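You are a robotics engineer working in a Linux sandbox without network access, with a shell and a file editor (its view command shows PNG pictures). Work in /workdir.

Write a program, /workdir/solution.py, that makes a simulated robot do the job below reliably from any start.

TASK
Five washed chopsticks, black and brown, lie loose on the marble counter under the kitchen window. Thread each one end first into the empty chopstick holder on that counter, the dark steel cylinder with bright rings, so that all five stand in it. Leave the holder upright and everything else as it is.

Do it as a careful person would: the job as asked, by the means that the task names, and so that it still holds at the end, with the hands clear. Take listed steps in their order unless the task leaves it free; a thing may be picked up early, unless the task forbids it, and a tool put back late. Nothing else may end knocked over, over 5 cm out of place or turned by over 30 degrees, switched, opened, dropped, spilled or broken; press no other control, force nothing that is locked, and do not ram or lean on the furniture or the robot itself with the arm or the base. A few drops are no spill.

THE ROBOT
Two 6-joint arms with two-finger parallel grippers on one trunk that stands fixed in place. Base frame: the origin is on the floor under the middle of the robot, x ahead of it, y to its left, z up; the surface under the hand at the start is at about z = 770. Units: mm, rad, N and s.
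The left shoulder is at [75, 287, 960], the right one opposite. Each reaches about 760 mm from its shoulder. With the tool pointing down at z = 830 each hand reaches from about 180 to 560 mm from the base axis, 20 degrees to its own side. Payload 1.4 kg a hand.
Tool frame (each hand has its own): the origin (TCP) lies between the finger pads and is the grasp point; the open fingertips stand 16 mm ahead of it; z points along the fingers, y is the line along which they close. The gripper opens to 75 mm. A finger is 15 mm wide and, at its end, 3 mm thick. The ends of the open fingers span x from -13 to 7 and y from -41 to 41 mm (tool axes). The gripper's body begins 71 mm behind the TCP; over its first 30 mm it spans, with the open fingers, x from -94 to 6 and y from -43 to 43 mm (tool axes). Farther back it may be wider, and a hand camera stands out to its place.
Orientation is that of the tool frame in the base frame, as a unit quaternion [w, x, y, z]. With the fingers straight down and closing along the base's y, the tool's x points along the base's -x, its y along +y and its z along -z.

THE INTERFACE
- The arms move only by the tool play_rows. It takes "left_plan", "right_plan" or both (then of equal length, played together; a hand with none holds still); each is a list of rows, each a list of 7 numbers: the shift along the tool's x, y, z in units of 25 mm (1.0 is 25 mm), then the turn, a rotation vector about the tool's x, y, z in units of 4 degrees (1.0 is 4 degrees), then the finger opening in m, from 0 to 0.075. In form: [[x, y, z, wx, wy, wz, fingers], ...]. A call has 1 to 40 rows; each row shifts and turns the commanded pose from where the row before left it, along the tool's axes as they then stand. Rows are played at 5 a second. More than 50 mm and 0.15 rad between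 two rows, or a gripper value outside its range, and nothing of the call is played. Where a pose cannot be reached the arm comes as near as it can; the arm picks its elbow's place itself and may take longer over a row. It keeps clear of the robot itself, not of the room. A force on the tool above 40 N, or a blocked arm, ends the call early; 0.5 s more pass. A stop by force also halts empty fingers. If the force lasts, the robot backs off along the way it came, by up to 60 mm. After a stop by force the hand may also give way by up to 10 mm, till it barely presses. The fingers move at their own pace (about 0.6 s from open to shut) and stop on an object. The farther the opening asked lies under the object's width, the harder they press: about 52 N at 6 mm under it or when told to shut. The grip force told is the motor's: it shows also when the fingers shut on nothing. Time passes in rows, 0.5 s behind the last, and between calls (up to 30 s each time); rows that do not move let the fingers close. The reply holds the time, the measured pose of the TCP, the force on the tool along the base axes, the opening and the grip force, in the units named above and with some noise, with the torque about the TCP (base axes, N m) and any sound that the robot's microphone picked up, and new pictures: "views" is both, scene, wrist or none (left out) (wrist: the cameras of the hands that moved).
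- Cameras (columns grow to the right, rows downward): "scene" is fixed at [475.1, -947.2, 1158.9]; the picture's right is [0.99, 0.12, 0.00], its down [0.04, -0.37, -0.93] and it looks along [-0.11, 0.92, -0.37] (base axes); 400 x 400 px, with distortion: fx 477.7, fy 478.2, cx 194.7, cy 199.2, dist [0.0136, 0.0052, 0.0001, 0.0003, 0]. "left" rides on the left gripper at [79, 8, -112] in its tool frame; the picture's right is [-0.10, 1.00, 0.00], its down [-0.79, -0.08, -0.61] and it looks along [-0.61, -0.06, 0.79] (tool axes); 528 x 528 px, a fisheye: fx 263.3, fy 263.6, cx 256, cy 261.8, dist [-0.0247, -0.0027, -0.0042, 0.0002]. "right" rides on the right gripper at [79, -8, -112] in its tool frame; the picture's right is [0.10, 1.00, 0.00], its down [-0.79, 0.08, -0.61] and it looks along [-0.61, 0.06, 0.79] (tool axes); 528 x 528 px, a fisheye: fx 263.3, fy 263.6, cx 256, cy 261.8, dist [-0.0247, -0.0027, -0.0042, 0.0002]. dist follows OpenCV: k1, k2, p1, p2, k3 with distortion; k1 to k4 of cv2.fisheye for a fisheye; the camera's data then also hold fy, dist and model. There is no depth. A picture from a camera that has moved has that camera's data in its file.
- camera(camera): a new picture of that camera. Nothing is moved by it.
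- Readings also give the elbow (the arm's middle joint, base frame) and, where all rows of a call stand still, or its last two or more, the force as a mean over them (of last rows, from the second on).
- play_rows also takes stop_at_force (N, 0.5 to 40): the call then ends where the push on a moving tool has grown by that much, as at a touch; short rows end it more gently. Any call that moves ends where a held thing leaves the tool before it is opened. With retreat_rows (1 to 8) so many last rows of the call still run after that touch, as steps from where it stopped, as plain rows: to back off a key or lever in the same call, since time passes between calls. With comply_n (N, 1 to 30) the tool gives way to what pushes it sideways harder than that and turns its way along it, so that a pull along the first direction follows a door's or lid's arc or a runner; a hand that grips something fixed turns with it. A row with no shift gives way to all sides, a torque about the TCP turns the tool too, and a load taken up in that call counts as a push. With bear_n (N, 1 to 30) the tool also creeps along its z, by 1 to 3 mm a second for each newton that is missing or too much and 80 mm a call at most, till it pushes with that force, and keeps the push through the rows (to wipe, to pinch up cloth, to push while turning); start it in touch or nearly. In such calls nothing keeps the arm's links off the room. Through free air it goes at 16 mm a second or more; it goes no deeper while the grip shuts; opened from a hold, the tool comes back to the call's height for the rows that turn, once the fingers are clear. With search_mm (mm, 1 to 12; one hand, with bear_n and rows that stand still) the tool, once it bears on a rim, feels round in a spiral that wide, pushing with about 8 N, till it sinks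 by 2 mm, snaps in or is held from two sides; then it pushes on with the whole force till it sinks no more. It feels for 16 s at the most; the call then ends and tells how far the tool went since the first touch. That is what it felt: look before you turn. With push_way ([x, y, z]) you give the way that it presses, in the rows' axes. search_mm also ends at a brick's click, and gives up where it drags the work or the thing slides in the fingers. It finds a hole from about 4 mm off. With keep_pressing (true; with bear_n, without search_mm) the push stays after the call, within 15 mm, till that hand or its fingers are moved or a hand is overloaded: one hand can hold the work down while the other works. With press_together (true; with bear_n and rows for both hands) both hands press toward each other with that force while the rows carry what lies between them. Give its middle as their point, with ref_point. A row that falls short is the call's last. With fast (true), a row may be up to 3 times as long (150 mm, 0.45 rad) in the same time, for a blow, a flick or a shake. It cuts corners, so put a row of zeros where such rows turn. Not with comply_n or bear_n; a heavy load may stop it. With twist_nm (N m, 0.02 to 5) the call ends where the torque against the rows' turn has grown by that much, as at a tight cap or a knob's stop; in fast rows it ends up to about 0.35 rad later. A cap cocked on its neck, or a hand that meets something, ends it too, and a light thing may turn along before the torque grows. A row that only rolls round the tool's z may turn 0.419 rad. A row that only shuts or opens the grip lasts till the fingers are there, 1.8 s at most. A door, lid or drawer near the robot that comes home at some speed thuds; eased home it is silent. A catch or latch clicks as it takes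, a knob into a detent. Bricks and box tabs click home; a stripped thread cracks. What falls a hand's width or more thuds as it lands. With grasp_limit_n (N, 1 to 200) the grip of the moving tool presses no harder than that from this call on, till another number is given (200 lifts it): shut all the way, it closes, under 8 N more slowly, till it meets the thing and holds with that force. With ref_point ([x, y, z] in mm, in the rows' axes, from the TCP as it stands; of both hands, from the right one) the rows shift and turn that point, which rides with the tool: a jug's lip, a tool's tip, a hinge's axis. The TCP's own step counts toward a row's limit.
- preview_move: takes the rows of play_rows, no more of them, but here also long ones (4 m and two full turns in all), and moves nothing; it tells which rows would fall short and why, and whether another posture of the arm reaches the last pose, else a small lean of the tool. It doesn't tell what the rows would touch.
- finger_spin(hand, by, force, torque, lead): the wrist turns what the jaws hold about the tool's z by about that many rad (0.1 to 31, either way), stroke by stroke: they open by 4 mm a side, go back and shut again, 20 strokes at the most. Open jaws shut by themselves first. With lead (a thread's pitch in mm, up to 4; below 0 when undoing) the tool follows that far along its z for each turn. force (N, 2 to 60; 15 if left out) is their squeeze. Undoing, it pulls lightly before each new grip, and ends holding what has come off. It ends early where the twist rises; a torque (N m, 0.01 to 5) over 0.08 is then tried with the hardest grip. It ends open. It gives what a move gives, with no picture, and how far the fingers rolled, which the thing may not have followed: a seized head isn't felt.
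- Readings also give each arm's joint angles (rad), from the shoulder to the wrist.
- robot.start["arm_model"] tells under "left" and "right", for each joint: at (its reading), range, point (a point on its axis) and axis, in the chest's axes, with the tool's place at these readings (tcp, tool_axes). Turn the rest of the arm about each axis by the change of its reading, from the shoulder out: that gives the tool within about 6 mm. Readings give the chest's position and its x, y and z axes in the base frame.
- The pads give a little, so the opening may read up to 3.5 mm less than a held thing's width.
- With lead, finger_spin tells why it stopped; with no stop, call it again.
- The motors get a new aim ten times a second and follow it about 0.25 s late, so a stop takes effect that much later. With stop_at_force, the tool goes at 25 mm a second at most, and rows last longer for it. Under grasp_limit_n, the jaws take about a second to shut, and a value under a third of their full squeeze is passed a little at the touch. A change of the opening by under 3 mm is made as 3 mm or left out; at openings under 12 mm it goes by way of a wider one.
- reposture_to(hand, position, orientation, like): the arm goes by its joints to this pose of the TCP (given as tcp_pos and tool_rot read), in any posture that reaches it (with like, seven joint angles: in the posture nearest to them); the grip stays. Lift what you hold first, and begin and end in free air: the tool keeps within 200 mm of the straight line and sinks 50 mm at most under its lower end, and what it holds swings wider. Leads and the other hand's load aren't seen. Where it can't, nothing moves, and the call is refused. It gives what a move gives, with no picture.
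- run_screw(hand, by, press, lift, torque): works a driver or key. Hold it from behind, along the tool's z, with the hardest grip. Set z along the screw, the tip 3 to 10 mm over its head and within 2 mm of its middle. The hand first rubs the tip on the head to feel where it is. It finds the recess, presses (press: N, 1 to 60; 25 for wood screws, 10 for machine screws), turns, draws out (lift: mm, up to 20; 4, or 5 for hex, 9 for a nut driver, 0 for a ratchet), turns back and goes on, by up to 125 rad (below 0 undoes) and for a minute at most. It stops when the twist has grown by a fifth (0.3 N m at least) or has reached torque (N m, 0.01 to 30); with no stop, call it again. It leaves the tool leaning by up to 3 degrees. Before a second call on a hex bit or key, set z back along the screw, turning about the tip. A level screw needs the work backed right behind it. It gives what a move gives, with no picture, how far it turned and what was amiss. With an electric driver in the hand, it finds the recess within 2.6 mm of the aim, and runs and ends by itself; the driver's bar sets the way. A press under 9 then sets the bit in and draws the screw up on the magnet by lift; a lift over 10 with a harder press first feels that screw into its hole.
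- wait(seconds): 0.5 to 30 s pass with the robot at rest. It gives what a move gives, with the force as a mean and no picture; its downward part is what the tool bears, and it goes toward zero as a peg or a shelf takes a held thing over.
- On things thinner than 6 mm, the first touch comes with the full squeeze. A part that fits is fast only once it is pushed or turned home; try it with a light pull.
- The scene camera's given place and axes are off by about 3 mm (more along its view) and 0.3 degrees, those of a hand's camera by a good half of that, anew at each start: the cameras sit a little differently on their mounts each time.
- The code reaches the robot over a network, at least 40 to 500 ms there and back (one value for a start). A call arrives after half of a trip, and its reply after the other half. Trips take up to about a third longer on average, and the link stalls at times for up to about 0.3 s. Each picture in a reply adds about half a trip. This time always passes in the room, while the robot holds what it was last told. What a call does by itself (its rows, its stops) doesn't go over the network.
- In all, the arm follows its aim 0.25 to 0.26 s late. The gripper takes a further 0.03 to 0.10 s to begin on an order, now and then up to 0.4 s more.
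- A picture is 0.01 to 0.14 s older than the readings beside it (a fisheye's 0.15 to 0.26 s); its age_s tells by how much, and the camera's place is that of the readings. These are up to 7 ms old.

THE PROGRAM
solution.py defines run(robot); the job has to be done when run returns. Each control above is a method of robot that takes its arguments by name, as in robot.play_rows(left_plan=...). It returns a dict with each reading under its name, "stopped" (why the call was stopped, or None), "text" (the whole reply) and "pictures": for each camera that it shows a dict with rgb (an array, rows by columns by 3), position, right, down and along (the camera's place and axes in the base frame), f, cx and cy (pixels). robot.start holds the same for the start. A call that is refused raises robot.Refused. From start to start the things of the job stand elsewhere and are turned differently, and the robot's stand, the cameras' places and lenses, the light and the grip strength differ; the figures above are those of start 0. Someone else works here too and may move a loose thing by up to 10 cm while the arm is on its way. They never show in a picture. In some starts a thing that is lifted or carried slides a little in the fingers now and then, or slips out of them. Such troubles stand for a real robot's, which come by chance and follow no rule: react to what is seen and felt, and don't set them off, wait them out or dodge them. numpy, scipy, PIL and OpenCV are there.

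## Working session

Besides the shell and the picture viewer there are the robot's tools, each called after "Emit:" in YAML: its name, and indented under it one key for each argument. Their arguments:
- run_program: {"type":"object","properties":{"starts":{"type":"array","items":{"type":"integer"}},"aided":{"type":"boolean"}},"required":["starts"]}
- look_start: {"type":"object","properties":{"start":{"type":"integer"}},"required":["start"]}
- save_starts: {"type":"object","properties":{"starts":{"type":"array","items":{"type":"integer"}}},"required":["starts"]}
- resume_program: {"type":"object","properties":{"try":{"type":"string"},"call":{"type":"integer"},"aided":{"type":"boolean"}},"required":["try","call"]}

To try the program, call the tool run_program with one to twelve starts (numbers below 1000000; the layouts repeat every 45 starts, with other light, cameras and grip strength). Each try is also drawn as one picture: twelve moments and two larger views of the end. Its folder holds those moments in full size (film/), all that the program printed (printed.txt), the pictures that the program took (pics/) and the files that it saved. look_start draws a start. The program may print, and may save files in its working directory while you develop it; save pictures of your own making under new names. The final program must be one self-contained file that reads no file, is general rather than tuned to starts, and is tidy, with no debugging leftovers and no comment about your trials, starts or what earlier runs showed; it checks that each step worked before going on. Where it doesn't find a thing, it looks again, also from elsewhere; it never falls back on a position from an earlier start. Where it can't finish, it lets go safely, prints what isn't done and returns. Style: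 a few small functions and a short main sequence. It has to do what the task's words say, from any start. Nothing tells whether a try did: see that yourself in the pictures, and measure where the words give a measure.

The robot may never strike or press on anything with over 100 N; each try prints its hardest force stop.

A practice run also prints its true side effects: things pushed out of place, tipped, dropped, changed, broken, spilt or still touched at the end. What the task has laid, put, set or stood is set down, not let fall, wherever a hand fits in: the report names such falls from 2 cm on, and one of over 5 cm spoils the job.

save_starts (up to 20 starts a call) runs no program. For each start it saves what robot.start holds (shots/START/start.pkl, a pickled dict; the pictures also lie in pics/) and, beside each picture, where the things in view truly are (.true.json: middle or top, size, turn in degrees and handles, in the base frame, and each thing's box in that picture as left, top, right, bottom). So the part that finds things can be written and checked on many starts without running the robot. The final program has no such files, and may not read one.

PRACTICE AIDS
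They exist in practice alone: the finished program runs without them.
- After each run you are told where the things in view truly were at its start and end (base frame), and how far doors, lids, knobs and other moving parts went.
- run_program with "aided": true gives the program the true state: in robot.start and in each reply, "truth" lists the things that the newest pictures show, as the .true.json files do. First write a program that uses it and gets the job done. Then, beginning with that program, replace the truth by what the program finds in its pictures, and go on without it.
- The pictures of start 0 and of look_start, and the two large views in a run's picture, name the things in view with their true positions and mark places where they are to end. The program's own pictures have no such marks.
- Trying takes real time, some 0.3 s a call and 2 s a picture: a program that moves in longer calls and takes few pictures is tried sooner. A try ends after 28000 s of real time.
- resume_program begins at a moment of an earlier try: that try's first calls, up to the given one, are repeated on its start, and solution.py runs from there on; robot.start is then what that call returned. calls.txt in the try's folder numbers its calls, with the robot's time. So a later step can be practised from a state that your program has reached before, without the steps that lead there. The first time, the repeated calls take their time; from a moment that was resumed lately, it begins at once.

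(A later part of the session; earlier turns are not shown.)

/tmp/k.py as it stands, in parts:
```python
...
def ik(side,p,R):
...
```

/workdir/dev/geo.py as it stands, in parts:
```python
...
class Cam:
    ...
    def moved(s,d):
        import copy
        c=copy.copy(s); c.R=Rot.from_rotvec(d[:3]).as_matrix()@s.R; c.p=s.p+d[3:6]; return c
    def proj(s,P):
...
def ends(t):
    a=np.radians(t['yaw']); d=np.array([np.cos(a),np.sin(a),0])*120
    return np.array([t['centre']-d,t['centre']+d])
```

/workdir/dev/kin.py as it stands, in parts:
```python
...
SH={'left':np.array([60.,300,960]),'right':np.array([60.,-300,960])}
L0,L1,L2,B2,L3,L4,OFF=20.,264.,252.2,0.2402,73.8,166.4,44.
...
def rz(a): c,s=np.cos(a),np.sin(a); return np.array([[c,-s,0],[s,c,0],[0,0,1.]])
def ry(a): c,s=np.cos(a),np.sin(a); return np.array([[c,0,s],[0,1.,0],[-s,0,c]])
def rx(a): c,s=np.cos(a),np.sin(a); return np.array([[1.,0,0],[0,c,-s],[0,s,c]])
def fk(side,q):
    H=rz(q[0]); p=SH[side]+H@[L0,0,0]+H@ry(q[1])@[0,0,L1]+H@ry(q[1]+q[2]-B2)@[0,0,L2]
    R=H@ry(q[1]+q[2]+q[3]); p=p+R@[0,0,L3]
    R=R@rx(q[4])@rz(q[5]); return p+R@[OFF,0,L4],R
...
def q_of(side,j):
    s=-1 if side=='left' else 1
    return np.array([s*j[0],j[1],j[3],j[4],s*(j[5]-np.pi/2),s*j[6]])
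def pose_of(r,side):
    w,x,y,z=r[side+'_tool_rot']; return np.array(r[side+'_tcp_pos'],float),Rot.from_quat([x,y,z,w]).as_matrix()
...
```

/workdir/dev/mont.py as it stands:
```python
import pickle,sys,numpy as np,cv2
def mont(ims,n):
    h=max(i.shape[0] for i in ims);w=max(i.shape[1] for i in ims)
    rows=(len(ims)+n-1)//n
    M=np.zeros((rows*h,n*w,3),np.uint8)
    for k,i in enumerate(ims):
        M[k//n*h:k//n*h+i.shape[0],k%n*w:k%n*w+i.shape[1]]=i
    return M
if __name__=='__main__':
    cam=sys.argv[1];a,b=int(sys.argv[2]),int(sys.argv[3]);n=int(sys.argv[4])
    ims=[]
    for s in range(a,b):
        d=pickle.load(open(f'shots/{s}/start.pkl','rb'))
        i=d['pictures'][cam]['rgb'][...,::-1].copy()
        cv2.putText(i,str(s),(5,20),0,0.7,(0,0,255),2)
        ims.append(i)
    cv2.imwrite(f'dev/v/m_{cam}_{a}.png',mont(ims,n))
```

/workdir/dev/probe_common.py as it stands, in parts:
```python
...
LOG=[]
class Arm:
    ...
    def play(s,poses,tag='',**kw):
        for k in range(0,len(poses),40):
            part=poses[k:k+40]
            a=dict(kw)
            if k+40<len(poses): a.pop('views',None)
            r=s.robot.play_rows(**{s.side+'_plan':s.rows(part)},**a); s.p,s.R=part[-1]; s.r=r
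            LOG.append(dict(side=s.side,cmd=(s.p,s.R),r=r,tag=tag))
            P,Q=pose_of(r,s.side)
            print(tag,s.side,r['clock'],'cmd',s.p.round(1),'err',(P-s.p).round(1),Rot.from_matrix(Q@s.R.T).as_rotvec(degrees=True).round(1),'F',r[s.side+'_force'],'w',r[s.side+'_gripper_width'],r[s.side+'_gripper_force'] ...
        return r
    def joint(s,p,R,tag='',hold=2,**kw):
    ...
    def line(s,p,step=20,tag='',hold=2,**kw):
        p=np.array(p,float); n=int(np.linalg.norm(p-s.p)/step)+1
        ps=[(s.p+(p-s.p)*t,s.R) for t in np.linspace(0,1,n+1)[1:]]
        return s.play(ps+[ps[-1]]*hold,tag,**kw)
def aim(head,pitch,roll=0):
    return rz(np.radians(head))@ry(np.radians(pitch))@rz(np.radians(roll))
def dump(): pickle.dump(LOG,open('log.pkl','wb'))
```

View /workdir/dev/v/a.png

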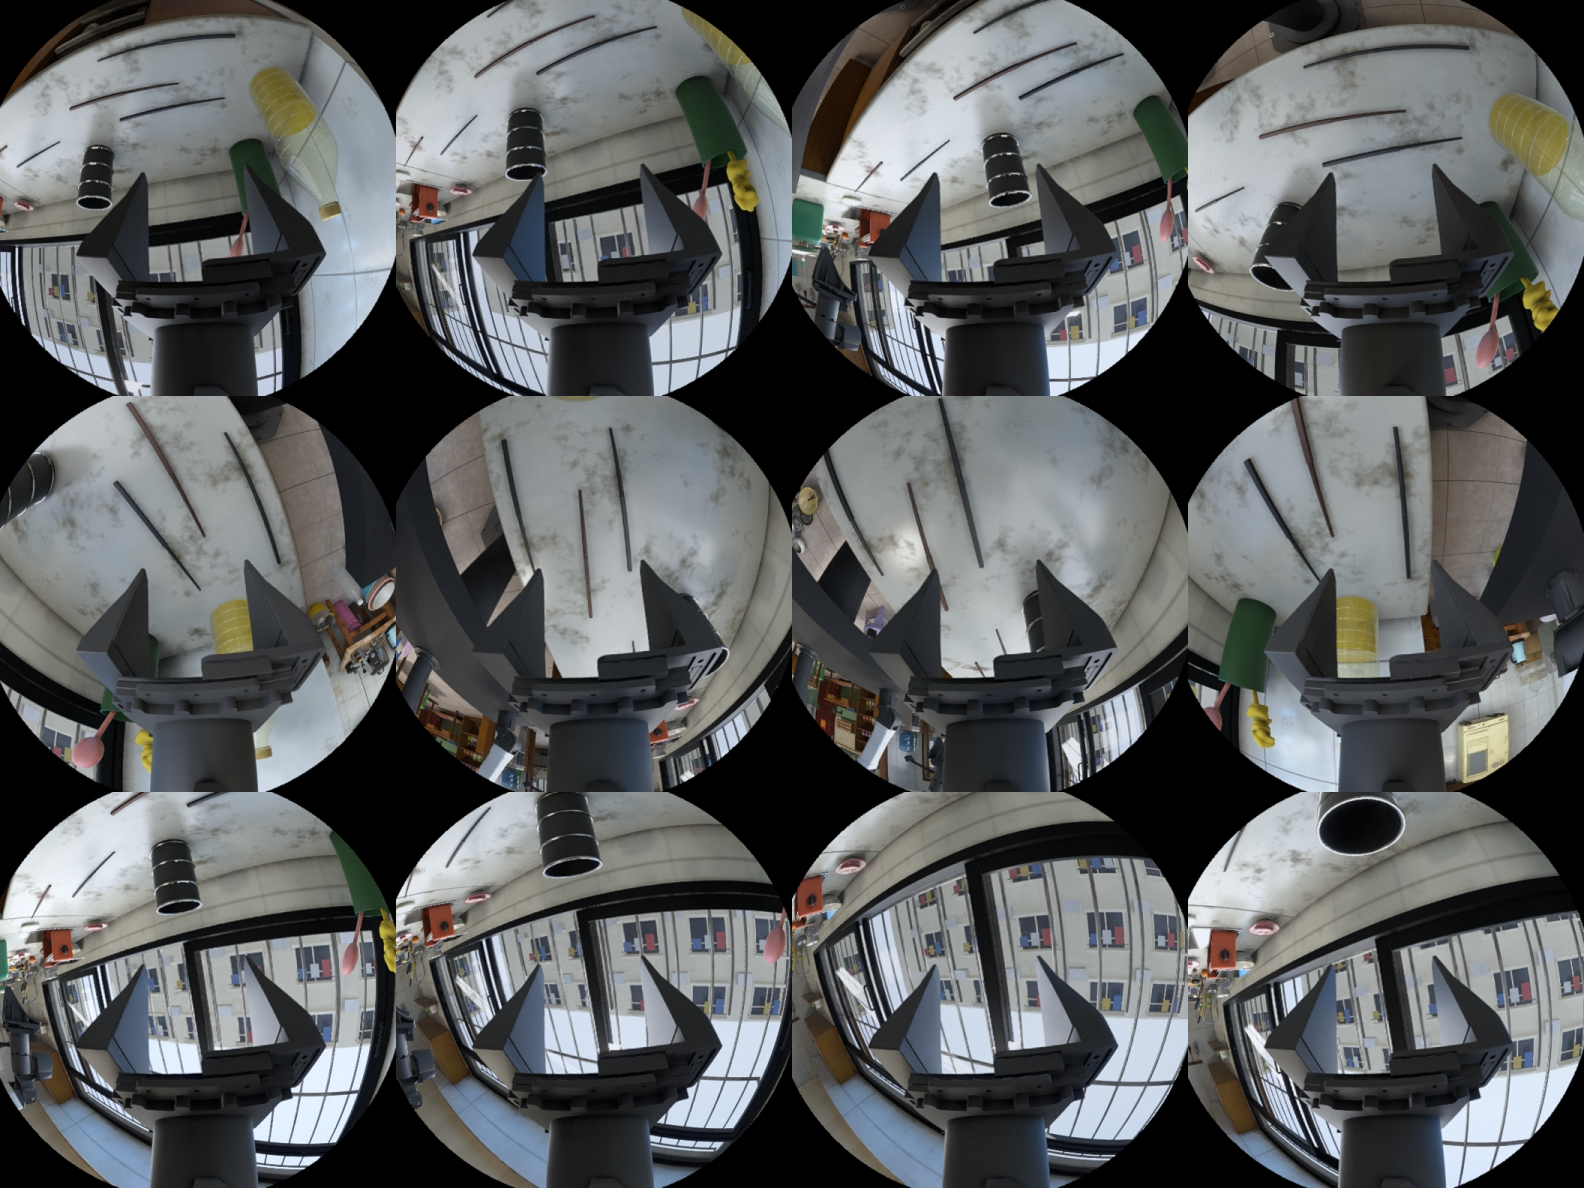

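```bash
cd /workdir; cat > dev/det.py <<'E'
import numpy as np, cv2
from geo import *
X0,Y0,RES,NX,NY=150.,-700.,1.5,520,934
GX,GY=np.meshgrid(X0+RES*np.arange(NX),Y0+RES*np.arange(NY),indexing='ij')
def topview(cam,z=774):
    P=np.stack([GX,GY,np.full_like(GX,z)],-1)
    uv=cam.proj(P).astype(np.float32)
    im=cv2.remap(cam.rgb,uv[...,0],uv[...,1],cv2.INTER_CUBIC)
    return im
def sticks(cam,dbg=None):
    im=topview(cam); g=im.astype(np.float32).mean(2)
    g=cv2.GaussianBlur(g,(0,0),0.8)
    bg=cv2.morphologyEx(g,cv2.MORPH_CLOSE,cv2.getStructuringElement(cv2.MORPH_ELLIPSE,(13,13)))
    dark=(1-g/(bg+1))*(bg>70)
    s=cv2.GaussianBlur(dark,(0,0),1.5)
    hxx=cv2.Sobel(s,-1,0,2);hyy=cv2.Sobel(s,-1,2,0);hxy=cv2.Sobel(s,-1,1,1)
    nrm=0.5*np.arctan2(-2*hxy,-(hxx-hyy))
    ii,jj=np.nonzero(dark>0.2); a=nrm[ii,jj]
    sm=lambda I,x,y: cv2.remap(I,np.float32(y).reshape(-1,1),np.float32(x).reshape(-1,1),cv2.INTER_LINEAR).ravel() if len(x)<32000 else np.concatenate([sm(I,x[:30000],y[:30000]),sm(I,x[30000:],y[30000:])])
    c,sn=np.cos(a),np.sin(a)
    keep=(s[ii,jj]>=sm(s,ii+c,jj+sn))&(s[ii,jj]>=sm(s,ii-c,jj-sn))
    P=np.stack([ii,jj],1)[keep].astype(float); a=a[keep]
    out=[]; alive=np.ones(len(P),bool); th=np.radians(np.arange(0,180,1.))
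    for it in range(40):
        Q=P[alive];aa=a[alive]
        if len(Q)<30: break
        best=(0,)
        for t in th:
            m=np.abs(np.sin(aa-t))<0.2
            if m.sum()<30: continue
            r=np.round(Q[m]@[np.cos(t),np.sin(t)]).astype(int)+1200
            h=np.convolve(np.bincount(r),[1,1,1],'same'); k=h.argmax()
            if h[k]>best[0]: best=(h[k],t,k-1200)
        if best[0]<35: break
        _,t,r=best; n=np.array([np.cos(t),np.sin(t)])
        for rep in range(3):
            d=np.array([-n[1],n[0]])
            m=alive&(np.abs(P@n-r)<2.0)&(np.abs(np.sin(a-np.arctan2(n[1],n[0])))<0.35)
            idx=np.nonzero(m)[0]; idx=idx[np.argsort(P[idx]@d)]
            run=max(np.split(idx,np.nonzero(np.diff(P[idx]@d)>8)[0]+1),key=len)
            if len(run)<5: break
            mu=P[run].mean(0); n=np.linalg.svd(P[run]-mu,full_matrices=False)[2][1]; r=mu@n
        alive[run]=False
        if len(run)<30: alive[idx]=False; continue
        d=np.array([-n[1],n[0]]); u=(P[run]-mu)@d
        t=np.arange(u.min()-20,u.max()+20,0.5); L=mu+t[:,None]*d
        side=lambda o: sm(g,*(L+o*n).T)
        prof=1-side(0)/(np.minimum(side(6),side(-6))+1)
        ins=(t>u.min())&(t<u.max()); con=np.median(prof[ins])
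        e=[]
        for sg,ue in((-1,u.min()),(1,u.max())):
            lev=np.median(prof[(sg*(t-ue)<-3)&(sg*(t-ue)>-15)])/2
            w=np.abs(t-ue)<12; tt=t[w][::sg];pp=prof[w][::sg]
            e.append(mu+d*tt[np.argmax(np.cumsum(pp-lev))])
        e=np.array(e)*RES+[X0,Y0]
        out.append(dict(e=e,con=con,len=np.linalg.norm(e[0]-e[1]),lum=np.median(np.minimum(side(6),side(-6))[ins])))
    if dbg is not None: dbg.append(im); dbg.append(dark)
    return out
def draw(im,st):
    im=im[...,::-1].copy()
    for s in st:
        e=((s['e']-[X0,Y0])/RES)[:,::-1].round().astype(int)
        for p in e: cv2.circle(im,tuple(int(x) for x in p),5,(0,0,255),1)
        cv2.putText(im,f"{s['len']:.0f} {s['con']:.2f}",tuple(int(x) for x in e.mean(0)),0,0.45,(255,0,0),1)
    return im
E
cat > /tmp/a.py <<'E'
import sys; sys.path.insert(0,'dev')
import pickle,cv2,time
from mont import mont
from det import *
L=pickle.load(open('runs/003_start0/log.pkl','rb'))
V=[l for l in L if l['tag']=='view' and l['r']['pictures']]
ims=[]
for k in [0,2,5,13]:
    l=V[k];cam=Cam(l['r']['pictures'][l['side']]); dbg=[]; t=time.time(); st=sticks(cam,dbg); print(time.time()-t); ims.append(draw(dbg[0],st))
cv2.imwrite('dev/v/a.png',cv2.resize(mont(ims,2),None,fx=.8,fy=.8,interpolation=cv2.INTER_AREA))
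E
python3 /tmp/a.py
```

```text
0.1868269443511963
0.10728859901428223
0.12663555145263672
0.10823345184326172
```

View /workdir/dev/v/a.png

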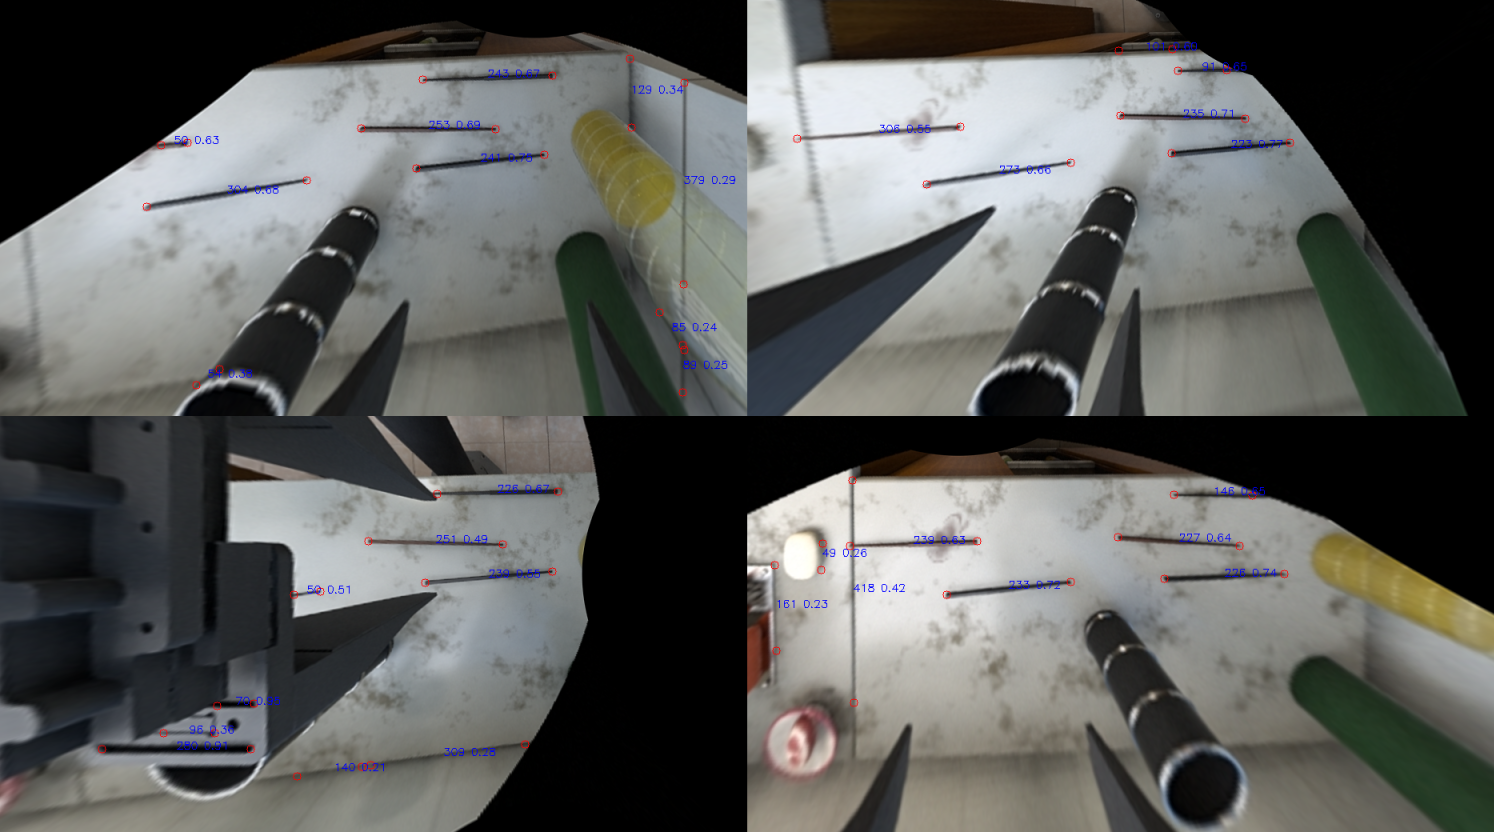

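```bash
cd /workdir; cat > dev/pnp.py <<'E'
import sys; sys.path.insert(0,'dev')
import pickle,cv2,time,json
from det import *
from kin import *
from scipy.optimize import least_squares
def matches(cam,T):
    """pairs of (pixel, true point) found by search over rotations"""
    st=[s for s in sticks(cam) if s['con']>0.33 and 170<s['len']<360]
    if len(st)<2: return None
    UV=np.array([cam.proj(np.c_[s['e'],[774,774]]) for s in st])
    TT=np.concatenate([T,T[:,::-1]])
    def assign(c):
        D=np.linalg.norm(UV[:,None]-c.proj(TT)[None],axis=-1).max(-1); return D.argmin(1),D.min(1)
    best=None
    for i in range(len(UV)):
        for j in range(len(TT)):
            a=cam.ray(UV[i]); b=TT[j]-cam.p; b/=np.linalg.norm(b,axis=1,keepdims=True)
            r=Rot.align_vectors(b,a)[0].as_rotvec()
            if np.linalg.norm(r)>0.2: continue
            d=np.r_[r,0,0,0]
            for thr in (16,8,4):
                k,e=assign(cam.moved(d)); m=e<thr
                if m.sum()<1: break
                d=least_squares(lambda d:np.r_[(cam.moved(d).proj(TT[k[m]])-UV[m]).ravel(),d[3:]/15,d[:3]*5],d,x_scale=[.01]*3+[3]*3).x
            k,e=assign(cam.moved(d)); m=e<3; sc=m.sum()-e[m].sum()/20
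            if best is None or sc>best[0]: best=(sc,UV[m].reshape(-1,2),TT[k[m]].reshape(-1,3),d)
    return best
def true_ends(things): return np.array([ends(t) for t in things if t['name']=='chopstick' and t['tilt']==0])+[0,0,0.5]
if __name__=='__main__':
  out=[]
  for run in sys.argv[1:]:
    L=pickle.load(open(f'runs/{run}/log.pkl','rb')); T=true_ends(L[0]['r']['truth'])
    for side in SH:
      for l in L:
        if side not in l['r']['pictures']: continue
        cam=Cam(l['r']['pictures'][side]); b=matches(cam,T)
        if b is None or len(b[1])<4: continue
        p,R=pose_of(l['r'],side); d=b[3]; c=cam.moved(d); dR=Rot.from_rotvec(d[:3]).as_matrix()
        tcp=c.p+dR@(p-cam.p); q=q_of(side,l['r'][side+'_joint angles'])
        print(run[-1],side[0],len(b[1]),'q',np.degrees(q).round().astype(int),'rot(tool)',np.degrees(R.T@d[:3]).round(1),'tcp err',(tcp-p).round(),'rms %.2f'%np.sqrt(((c.proj(b[2])-b[1])**2).mean()))
        cam.rgb=None; out.append(dict(run=run,side=side,cam=cam,uv=b[1],P=b[2],q=q,p=p,R=R,cmd=l.get('cmd')))
  pickle.dump(out,open('dev/pnp.pkl','wb'))
E
python3 dev/pnp.py 003_start0 003_start3
```

```text
0 l 6 q [-42  12  82  85   0 -41] rot(tool) [-3.2 -3.6  3.5] tcp err [ 4. -1. -4.] rms 0.26
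0 l 8 q [-14 -22 109  65  -7 -12] rot(tool) [-3.5 -1.6  3.3] tcp err [1. 1. 0.] rms 0.25
0 l 6 q [-16 -12 106  47   2   3] rot(tool) [-3.6 -0.1  3.3] tcp err [ 2. -0.  1.] rms 0.35
0 l 8 q [-41  -9 110  48  -5 -10] rot(tool) [-3.6 -0.5  3.3] tcp err [ 6. -2.  3.] rms 0.27
0 l 8 q [-15  28  77  75   0 -14] rot(tool) [-4.3 -2.3  3.6] tcp err [ 1. -3. -1.] rms 0.43
0 l 6 q [-10  21  88  73   0 -79] rot(tool) [ 0.2 -4.5  3.7] tcp err [-1.  1. -3.] rms 0.27
0 l 4 q [-23  21  86  72   0  67] rot(tool) [-2.8  2.9  3.6] tcp err [ 1.  0. -1.] rms 0.14
0 l 4 q [ -20    8  114   64  -13 -111] rot(tool) [ 4.1 -4.6  2.4] tcp err [-2.  2. -3.] rms 0.88
0 l 4 q [-30 -28 128  20  -1  -1] rot(tool) [-3.5  0.6  3.1] tcp err [ 3. -4.  5.] rms 0.32
0 l 8 q [-15 -21 108  64  -7 -13] rot(tool) [-3.2 -1.9  3.6] tcp err [ 0. -0. -0.] rms 0.29
0 r 8 q [28 10 96 73  0 28] rot(tool) [-0.7 -0.4  0.8] tcp err [-2.  4.  4.] rms 0.34
0 r 8 q [ 14 -21 108  65   7  12] rot(tool) [-0.7 -0.4  0.7] tcp err [-5.  4.  6.] rms 0.26
0 r 8 q [ 17 -12 105  47  -2  -2] rot(tool) [ 0.1 -0.6  0.4] tcp err [-8.  3.  6.] rms 0.30
0 r 8 q [ 41  -9 110  48   5  10] rot(tool) [-0.2 -0.1  0.5] tcp err [-6.  2.  5.] rms 0.29
0 r 8 q [15 28 76 75  0 14] rot(tool) [-0.8 -0.6  0.4] tcp err [-1.  3.  5.] rms 0.41
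0 r 6 q [ 14  36  74  67 -14 -76] rot(tool) [ 2.  -1.5 -0.2] tcp err [-6. -4.  3.] rms 0.61
0 r 4 q [ 20   8 114  64  14 111] rot(tool) [-0.3  1.5  0.4] tcp err [1. 1. 6.] rms 0.46
0 r 6 q [ 30 -27 128  20   1   1] rot(tool) [-0.2 -0.4  0.1] tcp err [-7.  3.  2.] rms 0.23
0 r 8 q [ 14 -21 108  64   7  12] rot(tool) [-0.8 -0.5  0.4] tcp err [-5.  5.  5.] rms 0.23
3 l 8 q [-14  10  92  78   0 -14] rot(tool) [-0.2 -0.6 -1.9] tcp err [-0. -1.  2.] rms 0.33
3 l 10 q [-14 -21 108  65  -7 -12] rot(tool) [-0.2 -0.4 -1.9] tcp err [-2. -1.  3.] rms 0.37
3 l 8 q [-17 -12 106  47   2   2] rot(tool) [-0.4 -0.2 -1.8] tcp err [-2.  1.  2.] rms 0.36
3 l 6 q [-41  -9 110  48  -5 -10] rot(tool) [-0.8  0.5 -1.8] tcp err [-2. -2.  6.] rms 0.88
3 l 6 q [-15  27  77  75   0 -14] rot(tool) [ 0.1 -0.7 -1.5] tcp err [-1. -1.  1.] rms 0.34
3 l 6 q [-23  21  86  72   0  67] rot(tool) [-0.6 -1.  -2. ] tcp err [-1.  6.  2.] rms 0.25
3 l 4 q [-14  36  74  66  14  76] rot(tool) [ 0.4 -0.  -1.8] tcp err [-1.  3. -3.] rms 0.45
3 l 4 q [ -20    8  114   64  -14 -111] rot(tool) [ 1.5  0.6 -2.2] tcp err [ 0. -0.  0.] rms 0.27
3 l 4 q [-31 -27 128  20  -1  -1] rot(tool) [-0.8  0.2 -1.7] tcp err [-2. -1.  4.] rms 0.20
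3 l 10 q [-15 -21 108  63  -7 -12] rot(tool) [-0.1 -0.5 -1.6] tcp err [-3. -2.  3.] rms 0.41
3 r 8 q [43 15 91 75  0 43] rot(tool) [-1.3 -3.1  2.1] tcp err [ 2. 11.  3.] rms 0.55
3 r 8 q [ 14 -21 108  65   6  12] rot(tool) [ 0.2 -3.9  2.6] tcp err [-1.  4. 10.] rms 0.42
3 r 6 q [ 17 -12 106  47  -2  -2] rot(tool) [ 1.1 -4.2  2.1] tcp err [-4.  3.  8.] rms 0.58
3 r 8 q [ 41  -9 110  49   5  10] rot(tool) [ 0.3 -3.4  2.5] tcp err [-3.  9. 12.] rms 0.55
3 r 8 q [15 27 77 75  0 14] rot(tool) [ 0.1 -3.9  2. ] tcp err [1. 5. 1.] rms 0.49
3 r 4 q [10 20 88 72  0 79] rot(tool) [-3.8 -2.1  1.8] tcp err [0. 0. 1.] rms 0.25
3 r 4 q [ 20   8 114  64  13 111] rot(tool) [-3.4  0.5  2.8] tcp err [4. 1. 5.] rms 0.50
3 r 4 q [ 31 -27 128  20   1   1] rot(tool) [ 1.1 -3.3  2. ] tcp err [-6.  8. 17.] rms 0.24
3 r 8 q [ 15 -21 108  64   7  12] rot(tool) [-0.  -3.9  2.5] tcp err [-1.  5. 10.] rms 0.41
```

```bash
cd /workdir; cat > dev/fitm.py <<'E'
import sys; sys.path.insert(0,'dev')
import pickle,copy
from geo import *
from kin import *
from scipy.optimize import least_squares
D=pickle.load(open('dev/pnp.pkl','rb'))
np.set_printoptions(suppress=True,linewidth=200,precision=2)
def frames(side,q):
    H=rz(q[0]); p2=SH[side]+H@[L0,0,0]; p3=p2+H@ry(q[1])@[0,0,L1]; p4=p3+H@ry(q[1]+q[2]-B2)@[0,0,L2]
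    R4=H@ry(q[1]+q[2]+q[3]); w=p4+R4@[0,0,L3]; R5=R4@rx(q[4]); R6=R5@rz(q[5])
    return [SH[side],p2,p3,p4,w,w],[np.array([0,0,1.]),H[:,1],H[:,1],H[:,1],R4[:,0],R5[:,2]],R5,R6
def grav(side,q):
    P,A,R5,R6=frames(side,q); g=np.array([0,0,-9.81e-3])
    M=[(1.2,(P[1]+P[2])/2,1),(1.0,(P[2]+P[3])/2,2),(0.45,P[4],3),(0.4,P[4]+R5[:,2]*20,4),(0.6,P[4]+R6[:,2]*70,5)]
    return np.array([sum(np.cross(c-P[j],m*g)@A[j] for m,c,k in M if k>=j) for j in range(6)])
def mk(o,x,model):
    side=o['side'];q=o['q'];p0,R0=fk(side,q)
    if model=='joint': p1,R1=fk(side,q+x[6:12]/57.3)
    elif model=='jointflex': p1,R1=fk(side,q+x[6:12]/57.3+np.r_[0,x[12:16],0]/57.3*grav(side,q))
    elif model=='tcp5':
        R5=frames(side,q)[2]; R1=Rot.from_rotvec(R5@x[6:9]/57.3).as_matrix()@R0; p1=p0+x[9:12]*3
    elif model=='tcpbase':
        R1=Rot.from_rotvec(x[6:9]/57.3).as_matrix()@R0; p1=p0+x[9:12]*3
    dR=R1@R0.T; c=copy.copy(o['cam'])
    c.p=p1+dR@(c.p-p0)+R1@x[3:6]*3; c.R=Rot.from_rotvec(R1@x[:3]/57.3).as_matrix()@dR@c.R
    return c,p1-p0
if __name__=='__main__':
  for run in sorted({o['run'] for o in D}):
    for side in SH:
        O=[o for o in D if o['run']==run and o['side']==side]
        for model,n in(('joint',12),('jointflex',16),('tcp5',12),('tcpbase',12)):
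            f=lambda x:np.concatenate([(mk(o,x,model)[0].proj(o['P'])-o['uv']).ravel() for o in O])
            x=least_squares(lambda x:np.r_[f(x),x[:3]*4,x[3:6]*2,x[6:]/5],np.zeros(n),loss='soft_l1').x
            print(run,side,model,'rms %.2f'%np.sqrt((f(x)**2).mean()),x)
E
python3 dev/fitm.py
```

```text
003_start0 left joint rms 1.08 [-0.58 -0.01  0.1  -0.57 -1.55 -1.02 -1.12  0.61 -0.04 -0.72 -3.44  2.4 ]
003_start0 left jointflex rms 1.05 [-0.63 -0.05  0.1  -0.64 -1.58 -0.04 -1.26  0.01 -0.48 -0.51 -3.55  2.29  0.01  0.1   0.18  2.19]
003_start0 left tcp5 rms 1.34 [ 0.16 -0.11 -0.03 -0.66  0.36  0.08 -3.61  0.13  3.43  1.21 -0.04  0.1 ]
003_start0 left tcpbase rms 2.17 [-3.01 -0.49  2.8   0.08 -3.18 -0.46  0.56 -1.41 -0.76  0.91  2.73 -0.91]
003_start0 right joint rms 0.71 [-0.07 -0.03 -0.07  0.16  0.58 -2.06 -0.34  0.21  0.06 -0.42 -0.78  0.3 ]
003_start0 right jointflex rms 0.65 [ 0.09 -0.16 -0.07 -0.14  0.57 -0.44 -0.33 -0.7  -2.87  0.62 -0.89  0.27  0.07  0.48 -0.11  3.96]
003_start0 right tcp5 rms 0.77 [-0.01  0.04 -0.05  0.21  0.7  -1.65 -0.79 -0.35  0.53  0.34  0.04 -0.09]
003_start0 right tcpbase rms 0.86 [-0.43  0.13  0.4  -0.03  0.22 -2.35  0.42 -0.58 -0.05 -0.3   0.6  -0.76]
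003_start3 left joint rms 0.76 [-0.02  0.17  0.03  0.19 -0.22 -1.41  0.24  0.03  0.29 -0.68 -0.12 -1.6 ]
003_start3 left jointflex rms 0.69 [-0.15  0.09  0.05  0.07 -0.33 -0.06  0.28 -1.02 -0.82 -0.08 -0.04 -1.56  0.08  0.17  0.29  2.78]
003_start3 left tcp5 rms 0.81 [ 0.05  0.18  0.04  0.22 -0.45 -1.18 -0.32 -0.52 -1.81  0.43  0.18 -0.27]
003_start3 left tcpbase rms 0.73 [-0.04  0.31 -1.6   0.05 -1.38 -1.18 -0.05 -0.81  0.22  0.11  0.31 -0.31]
003_start3 right joint rms 1.47 [ 0.02 -0.3   0.06 -0.42 -0.34  0.52  1.15 -2.38  1.79 -2.76  1.09  2.89]
003_start3 right jointflex rms 1.12 [ 0.15 -0.12 -0.05 -0.61  0.52  0.03  0.65 -4.48  4.01 -3.42  0.96  2.5   0.21 -0.22  0.47  3.54]
003_start3 right tcp5 rms 1.40 [ 0.2   0.04 -0.05 -1.36  1.73  0.41  0.87 -4.32  2.3  -1.84  0.62  1.49]
003_start3 right tcpbase rms 2.49 [ 0.61 -1.26  1.96  0.55  3.58  1.95  1.16 -2.6   0.14 -0.17 -0.53  2.65]
```

```bash
cd /workdir; cat > dev/p2.py <<'E'
def grasp_R(d,alpha,phi=0):
    d=np.array(d,float);z=np.array([0,0,-1.]);R=np.array([d,np.cross(z,d),z]).T
    return R@rx(np.radians(phi))@ry(np.radians(alpha))
def run(robot):
    LOG.append(dict(side=None,r=robot.start,tag='start'))
    L,R=Arm(robot,'left'),Arm(robot,'right')
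    T=[t for t in robot.start['truth'] if t['name']=='chopstick' and t['centre'][1]<-50]
    H=[t for t in robot.start['truth'] if t['name']=='chopstick holder' and 'centre' in t][0]['centre']
    L.joint([380,130,900],aim(-50,160),'obs')
    for t,al in zip(T[::-1],(15,0)):
        a=np.radians(t['yaw']); d=np.array([np.cos(a),np.sin(a),0]); c=np.array(t['centre'])
        if al==0: d=-d
        G=grasp_R(d,al); g=c-d*90
        tcp=g-G[:,2]*13
        R.w=0.03
        R.joint(tcp+[0,0,120],G,'above')
        R.line(tcp+[0,0,30],tag='above',views='both')
        for dz in (10,5,0,-4,-8,-12): R.line(tcp+[0,0,dz],tag='down%d'%dz,hold=3)
        R.w=0.0; R.play([(R.p,R.R)]*5,'shut',views='both')
        R.line(tcp+[0,0,60],step=8,tag='lift',views='both')
        R.line(tcp+[0,0,280],tag='lift')
        h=np.arctan2(H[1]+300,H[0]-60); I=rz(h)@ry(np.radians(90+al)); dirv=np.array([0,0,-1.])
        top=np.array([H[0],H[1],773+210.])-I[:,2]*13
        R.joint(top+[0,0,190],I,'over',views='both')
        robot.camera(camera='left')
        for dz in (120,60,20,10,0,-5,-10): R.line(top+[0,0,dz],step=10,tag='in%d'%dz,hold=3,**(dict(views='both') if dz in(60,0) else {}))
        R.w=0.02; R.play([(R.p,R.R)]*5,'open',views='both')
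        R.line(R.p-I[:,2]*60+[0,0,30],step=10,tag='back',views='both')
        print([t for t in R.r['truth'] if t['name']=='chopstick' and t['tilt']!=0])
        R.joint([330,-250,1050],aim(0,150),'park')
    dump()
E
cat /tmp/k.py dev/probe_common.py dev/p2.py | sed 's/^            print(tag,s.side/            out(tag,s.side/; s/^        print(\[t/        out([t/' > solution.py; cat >> solution.py <<'E'
def out(*a): print(*a,file=open('out.txt','a'))
E
```

```text
(no output)
```

Emit:
run_program:
  starts: [0]
  aided: true

```text
start 0: the program crashed; ended at 25 s after 11 calls; force stops 0; side effects: none; picture: runs/004_start0/film.png
truly, at the start (base frame, mm): chopstick middle [303.0, 241.0, 773.0], turned 89.0 degrees; chopstick holder top [569.0, -10.0, 773.0], turned 0.0 degrees; chopstick middle [392.0, 131.0, 773.0], turned -95.0 degrees; chopstick middle [462.0, 223.0, 773.0], turned -89.0 degrees; chopstick middle [388.0, -382.0, 773.0], turned 91.0 degrees; chopstick middle [477.0, -202.0, 773.0], turned -85.0 degrees; chopstick holder middle [569.0, -10.0, 845.0], turned 0.0 degrees; cooking oil bottle middle [430.0, 450.0, 920.0], turned -59.0 degrees
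truly, at the end (base frame, mm): chopstick middle [303.0, 241.0, 773.0], turned 89.0 degrees; chopstick holder top [569.0, -10.0, 773.0], turned 0.0 degrees; chopstick middle [392.0, 131.0, 773.0], turned -95.0 degrees; chopstick middle [462.0, 223.0, 773.0], turned -89.0 degrees; chopstick middle [388.0, -382.0, 773.0], turned 91.0 degrees; chopstick middle [477.0, -198.0, 773.0], turned -85.0 degrees; chopstick holder middle [569.0, -10.0, 845.0], turned 0.0 degrees; cooking oil bottle middle [430.0, 450.0, 920.0], turned -59.0 degrees; bottle brush middle [655.0, 421.0, 931.0], turned -1.0 degrees; plastic ladle middle [673.0, 387.0, 939.0], turned -1.0 degrees; utensil pot middle [685.0, 420.0, 870.0], turned 0.0 degrees
unreachable above [ 468.86273479 -108.99063309  905.55703574]
Traceback (most recent call last):
  File "solution.py", line 86, in run
    R.joint(top+[0,0,190],I,'over',views='both')
    ~~~~~~~^^^^^^^^^^^^^^^^^^^^^^^^^^^^^^^^^^^^^
  File "solution.py", line 50, in joint
    n=int(max(np.abs(q1-q0).sum()/0.12,1))+1
                     ~~^~~
TypeError: unsupported operand type(s) for -: 'float' and 'NoneType'
```

```bash
cd /workdir; python3 - <<'E'
s=open('dev/p2.py').read()
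s=s.replace("if al==0: d=-d","d=-d")
s=s.replace("R.joint(tcp+[0,0,120],G,'above')","R.joint(tcp+[0,0,80],G,'above')")
s=s.replace("        R.line(tcp+[0,0,280],tag='lift')\n","        R.joint([330,-250,1000],aim(20,150),'lift')\n        R.joint([400,-150,1150],aim(30,120),'lift')\n")
open('dev/p2.py','w').write(s)
E
cat > dev/mk.sh <<'E'
cat /tmp/k.py dev/probe_common.py $1 | sed 's/^            print(tag,s.side/            out(tag,s.side/; s/^        print(\[t/        out([t/' > solution.py; cat >> solution.py <<'F'
def out(*a): print(*a,file=open('out.txt','a'))
F
E
sh dev/mk.sh dev/p2.py; python3 - <<'E'
exec(open('/workdir/solution.py').read())
for c,y,al in(((477,-202,773),-85,15),((388,-382,773),91,0)):
    a=np.radians(y); d=-np.array([np.cos(a),np.sin(a),0]); G=grasp_R(d,al); tcp=np.array(c)-d*90-G[:,2]*13
    for dz in(0,80): print(ik('right',tcp+[0,0,dz],G))
E
```

```text
[-0.1834277   0.87924522  1.42696787  0.90690705 -0.25205472  1.29103591]
[-0.1834277   0.75635809  1.30919231  1.14756973 -0.25205472  1.29103591]
[ 0.15827731  0.47925999  2.06105698  0.60127568 -0.         -1.42997231]
[ 0.15827731  0.31015333  1.93114355  0.90029577 -0.         -1.42997231]
```

Emit:
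run_program:
  starts: [0]
  aided: true

```text
start 0: the program ran to its end; ended at 127 s after 49 calls; force stops 0; side effects: none; picture: runs/005_start0/film.png
truly, at the start (base frame, mm): chopstick middle [303.0, 241.0, 773.0], turned 89.0 degrees; chopstick holder top [569.0, -10.0, 773.0], turned 0.0 degrees; chopstick middle [392.0, 131.0, 773.0], turned -95.0 degrees; chopstick middle [462.0, 223.0, 773.0], turned -89.0 degrees; chopstick middle [388.0, -382.0, 773.0], turned 91.0 degrees; chopstick middle [477.0, -202.0, 773.0], turned -85.0 degrees; chopstick holder middle [569.0, -10.0, 845.0], turned 0.0 degrees; cooking oil bottle middle [430.0, 450.0, 920.0], turned -59.0 degrees
truly, at the end (base frame, mm): chopstick middle [303.0, 241.0, 773.0], turned 89.0 degrees; chopstick holder top [571.0, -8.0, 773.0], turned 0.0 degrees; chopstick middle [392.0, 131.0, 773.0], turned -95.0 degrees; chopstick middle [462.0, 223.0, 773.0], turned -89.0 degrees; chopstick middle [553.0, -1.0, 884.0], turned -175.0 degrees; chopstick middle [558.0, -26.0, 885.0], turned -143.0 degrees; chopstick holder middle [571.0, -8.0, 845.0], turned 0.0 degrees; cooking oil bottle middle [430.0, 450.0, 920.0], turned -59.0 degrees; bottle brush middle [655.0, 421.0, 931.0], turned -1.0 degrees; plastic ladle middle [673.0, 387.0, 939.0], turned -1.0 degrees; utensil pot middle [685.0, 420.0, 870.0], turned 0.0 degrees; dough slab middle [400.0, -580.0, 781.0], turned 0.0 degrees
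truly, parts that move: noodle machine gap dial turns from 0 (shut) to 120 (open) degrees: 0 at the start, 0 to 0 on the way, 0 at the end; pan drawer slides from 0 (shut) to 499 (open) mm: 0 at the start, 0 to 0 on the way, 0 at the end; plate cupboard door turns from 0 (shut) to 100 (open) degrees: 0 at the start, 0 to 0 on the way, 0 at the end; first kitchen window slides from 0 (shut) to 535 (open) mm: 0 at the start, 0 to 0 on the way, 0 at the end
```

```bash
cd /workdir; cut -c1-330 runs/005_start0/out.txt | sed 's/ right / /; s/None//; s/  */ /g'; python3 - <<'E'
import sys; sys.path.insert(0,'dev')
import pickle,cv2
from mont import mont
L=pickle.load(open('runs/005_start0/log.pkl','rb'))
V=[l for l in L[1:] if l['r']['pictures']]
print([(l['tag'],list(l['r']['pictures'])) for l in V][:3])
ims=[]
for k in [0,1,2,4,5,7]:
    ims.append(V[k]['r']['pictures']['right']['rgb'][...,::-1])
ims2=[cv2.resize(V[k]['r']['pictures']['scene']['rgb'][...,::-1],(528,528)) for k in [1,5,15]]
cv2.imwrite('dev/v/a.png',mont(ims+ims2,3))
E
```

```text
obs left 5.6 cmd [380. 130. 900.] err [ 0.3 -1.5 4.6] [-0. -0.3 0.2] F [-0.1, -1.3, 1.8] w 75.0 0.1 
above 11.5 cmd [ 485.1 -295. 865.6] err [-4.2 -0.6 2.1] [-0.3 0.2 0.5] F [-3.3, 0.5, -0.5] w 30.0 0.1 
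above 13.1 cmd [ 485.1 -295. 815.6] err [ 0.6 -1.6 4. ] [-0.5 -0.6 0.4] F [-1.2, 0.6, 2.5] w 30.0 0.0 
down10 14.9 cmd [ 485.1 -295. 795.6] err [ 1.9 -1.6 4.6] [-0.5 -0.6 0.4] F [0.7, 0.0, 2.2] w 30.0 0.1 
down5 16.3 cmd [ 485.1 -295. 790.6] err [ 1.1 -1.3 5.2] [-0.4 -0.5 0.3] F [-0.1, 0.5, 2.8] w 30.0 0.1 
down0 17.8 cmd [ 485.1 -295. 785.6] err [ 1.4 -2. 4.6] [-0.4 -0.5 0.3] F [-0.6, 0.5, 1.6] w 30.0 0.0 
down-4 19.2 cmd [ 485.1 -295. 781.6] err [ 0.7 -1.6 5. ] [-0.4 -0.5 0.3] F [-0.3, -0.3, 1.0] w 30.0 0.1 
down-8 20.7 cmd [ 485.1 -295. 777.6] err [ 1.1 -1.6 8. ] [-0.5 -0.5 0.2] F [-0.3, -0.5, 3.0] w 30.0 0.1 
down-12 22.1 cmd [ 485.1 -295. 773.6] err [ 1.2 -1.3 11.7] [-0.3 -0.6 0.4] F [-2.5, -0.6, 4.0] w 30.0 0.1 
shut 24.0 cmd [ 485.1 -295. 773.6] err [-4.6 -1.1 11.4] [0.1 0.6 0.1] F [-0.9, -0.9, 4.8] w 4.8 52.4 
lift 27.2 cmd [ 485.1 -295. 845.6] err [-3.6 0.9 -9.3] [ 0.1 1. -0. ] F [-0.1, -0.1, -2.7] w 4.8 52.2 
lift 35.0 cmd [ 330. -250. 1000.] err [-0.3 0.7 0.5] [ 0.3 0.7 -0.6] F [2.3, 0.1, 1.7] w 4.8 51.7 
lift 37.7 cmd [ 400. -150. 1150.] err [-0.9 -3.4 -2.7] [-0.5 0.4 -0.1] F [-2.1, -1.1, -3.0] w 4.8 52.7 
over 42.0 cmd [ 558.1 -16.2 1176.4] err [-4.3 -2.7 -2.1] [-0.6 0.8 0.3] F [-3.7, -2.8, -2.9] w 4.8 52.1 
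in120 45.2 cmd [ 558.1 -16.2 1106.4] err [ 1.7 0.7 -7.2] [-0.7 1.1 0.1] F [4.5, 2.4, 1.2] w 4.8 52.2 
in60 47.8 cmd [ 558.1 -16.2 1046.4] err [-0.8 -0.7 7.7] [ 0. -0.3 0.1] F [0.2, 0.4, 2.4] w 4.8 52.2 
in20 50.2 cmd [ 558.1 -16.2 1006.4] err [-0.5 -0.2 8.1] [-0.1 -0.1 0.2] F [-0.1, 0.4, 2.0] w 4.8 52.1 
in10 51.8 cmd [558.1 -16.2 996.4] err [-0.7 0.2 6.6] [ 0. -0.2 0.1] F [0.0, 0.2, 2.2] w 4.8 52.4 
in0 53.5 cmd [558.1 -16.2 986.4] err [-0.5 0.3 7.3] [-0. -0.1 0.1] F [-0.3, 0.3, 2.3] w 4.8 52.1 
in-5 55.1 cmd [558.1 -16.2 981.4] err [-0.5 0.6 7.9] [ 0.1 -0.3 0.2] F [-0.2, 0.6, 1.8] w 4.8 51.8 
in-10 56.5 cmd [558.1 -16.2 976.4] err [ 1.1 0.6 12.7] [ 0.5 -1. 0.1] F [-0.6, -0.4, 2.8] w 4.8 51.9 
open 58.4 cmd [558.1 -16.2 976.4] err [ 0.8 0.2 11.6] [ 0.4 -0.9 0.1] F [-0.3, -0.2, 2.3] w 19.8 0.0 
back 61.2 cmd [ 507.7 -44.9 1021.9] err [ 1.4 1.4 -0.7] [-0. -0.3 0.2] F [5.0, 2.2, -0.2] w 19.8 0.1 
[{'name': 'chopstick', 'centre': [554.0, -21.0, 882.0], 'size': [240.0, 6.0, 7.0], 'yaw': -149.0, 'tilt': 117, 'foot_top_z': [774.0, 991.0]}]
park 67.0 cmd [ 330. -250. 1050.] err [-1.4 2.1 -3.9] [0. 0.6 0.7] F [0.0, 0.4, -2.5] w 19.8 0.1 
above 72.6 cmd [ 386.4 -292. 866. ] err [-0.2 0.7 3.1] [-0.1 -0.7 -0.1] F [-0.5, 0.5, 1.6] w 30.0 0.0 
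above 74.3 cmd [ 386.4 -292. 816. ] err [0.7 0.2 3.1] [-0.2 -0.5 -0.2] F [0.2, -0.1, 1.4] w 30.0 0.0 
down10 76.0 cmd [ 386.4 -292. 796. ] err [1.6 0.5 3.6] [-0.1 -0.4 -0.2] F [0.0, 0.2, 1.9] w 30.0 0.1 
down5 77.5 cmd [ 386.4 -292. 791. ] err [1.3 0.4 2.5] [-0.2 -0.3 -0.2] F [0.4, 0.2, 1.9] w 30.0 0.1 
down0 78.9 cmd [ 386.4 -292. 786. ] err [2.3 1.1 3.3] [-0.1 -0.4 -0.1] F [-0.1, 0.0, 2.0] w 30.0 0.1 
down-4 80.4 cmd [ 386.4 -292. 782. ] err [1.9 1.3 3.9] [-0.1 -0.4 -0.1] F [0.0, -0.4, 2.5] w 30.0 0.1 
down-8 81.8 cmd [ 386.4 -292. 778. ] err [2. 1.3 7.7] [-0.1 -0.4 -0.1] F [1.7, 0.3, 5.1] w 30.0 0.1 
down-12 83.3 cmd [ 386.4 -292. 774. ] err [ 2. 1.2 11.5] [-0.1 -0.4 -0.2] F [-1.0, 1.0, 7.7] w 30.0 0.2 
shut 85.2 cmd [ 386.4 -292. 774. ] err [-4. 0.5 11.1] [-0.5 0.8 -0.4] F [-2.2, 0.9, 8.0] w 4.8 51.8 
lift 88.3 cmd [ 386.4 -292. 846. ] err [-4.4 -0.8 -5.7] [-0.5 1. -0.4] F [-0.3, 0.1, -2.1] w 4.8 52.2 
lift 93.2 cmd [ 330. -250. 1000.] err [ 2.7 -0.7 0.1] [-0.5 -0.3 0.1] F [2.2, 0.0, 2.2] w 4.8 51.8 
lift 95.8 cmd [ 400. -150. 1150.] err [ 0.5 -2. -4.2] [-0.6 0.7 -0.1] F [-2.0, -1.6, -2.7] w 4.8 51.6 
over 100.0 cmd [ 557.7 -16.4 1173. ] err [-3.5 -2.2 -3.6] [-0.6 0.4 -0. ] F [-2.4, -2.9, -1.3] w 4.8 51.8 
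in120 103.3 cmd [ 557.7 -16.4 1103. ] err [ 1.2 -0.5 5.1] [-0.2 -0.4 -0.1] F [-0.5, 0.0, 1.8] w 4.8 52.1 
in60 106.0 cmd [ 557.7 -16.4 1043. ] err [-0.3 -0.1 11.3] [ 0.6 -1.4 -0. ] F [1.2, 0.2, 2.0] w 4.8 51.7 
in20 108.3 cmd [ 557.7 -16.4 1003. ] err [ 1.2 0.2 10.9] [ 0.4 -1.3 -0.1] F [-0.1, -0.5, 2.9] w 4.8 51.9 
in10 110.0 cmd [557.7 -16.4 993. ] err [ 2.6 1.2 22.5] [ 1.4 -2.9 -0.1] F [-1.0, -0.5, 4.1] w 4.8 51.9 
in0 111.6 cmd [557.7 -16.4 983. ] err [ 3.2 1.7 33.4] [ 2.3 -4.6 -0.1] F [-1.8, -0.5, 4.5] w 4.8 52.0 
in-5 113.2 cmd [557.7 -16.4 978. ] err [ 3.4 1.9 39.1] [ 2.8 -5.5 0. ] F [-0.6, 0.9, 5.1] w 5.1 52.2 
in-10 114.7 cmd [557.7 -16.4 973. ] err [ 4.1 1.6 44.7] [ 3.4 -6.5 -0.1] F [-0.4, -0.4, 5.7] w 5.1 52.2 
open 116.5 cmd [557.7 -16.4 973. ] err [ 4. 1.7 44.3] [ 3.3 -6.4 -0.2] F [0.1, -1.1, 5.6] w 20.1 0.5 
back 119.1 cmd [ 505.6 -46.1 1003. ] err [ 0.9 0.2 -4. ] [-0.2 -0.1 -0.1] F [3.3, 1.3, -1.9] w 20.1 0.1 
[{'name': 'chopstick', 'centre': [553.0, 0.0, 884.0], 'size': [240.0, 6.0, 7.0], 'yaw': -176.0, 'tilt': 97, 'foot_top_z': [774.0, 993.0]}, {'name': 'chopstick', 'centre': [555.0, -23.0, 885.0], 'size': [240.0, 6.0, 7.0], 'yaw': -149.0, 'tilt': 114, 'foot_top_z': [774.0, 995.0]}]
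park 126.5 cmd [ 330. -250. 1050.] err [-0.9 3.1 -2.5] [0.3 0.3 0.3] F [0.0, 1.5, -0.6] w 20.1 0.0 
[('above', ['scene', 'right']), ('shut', ['scene', 'right']), ('lift', ['scene', 'right'])]
```

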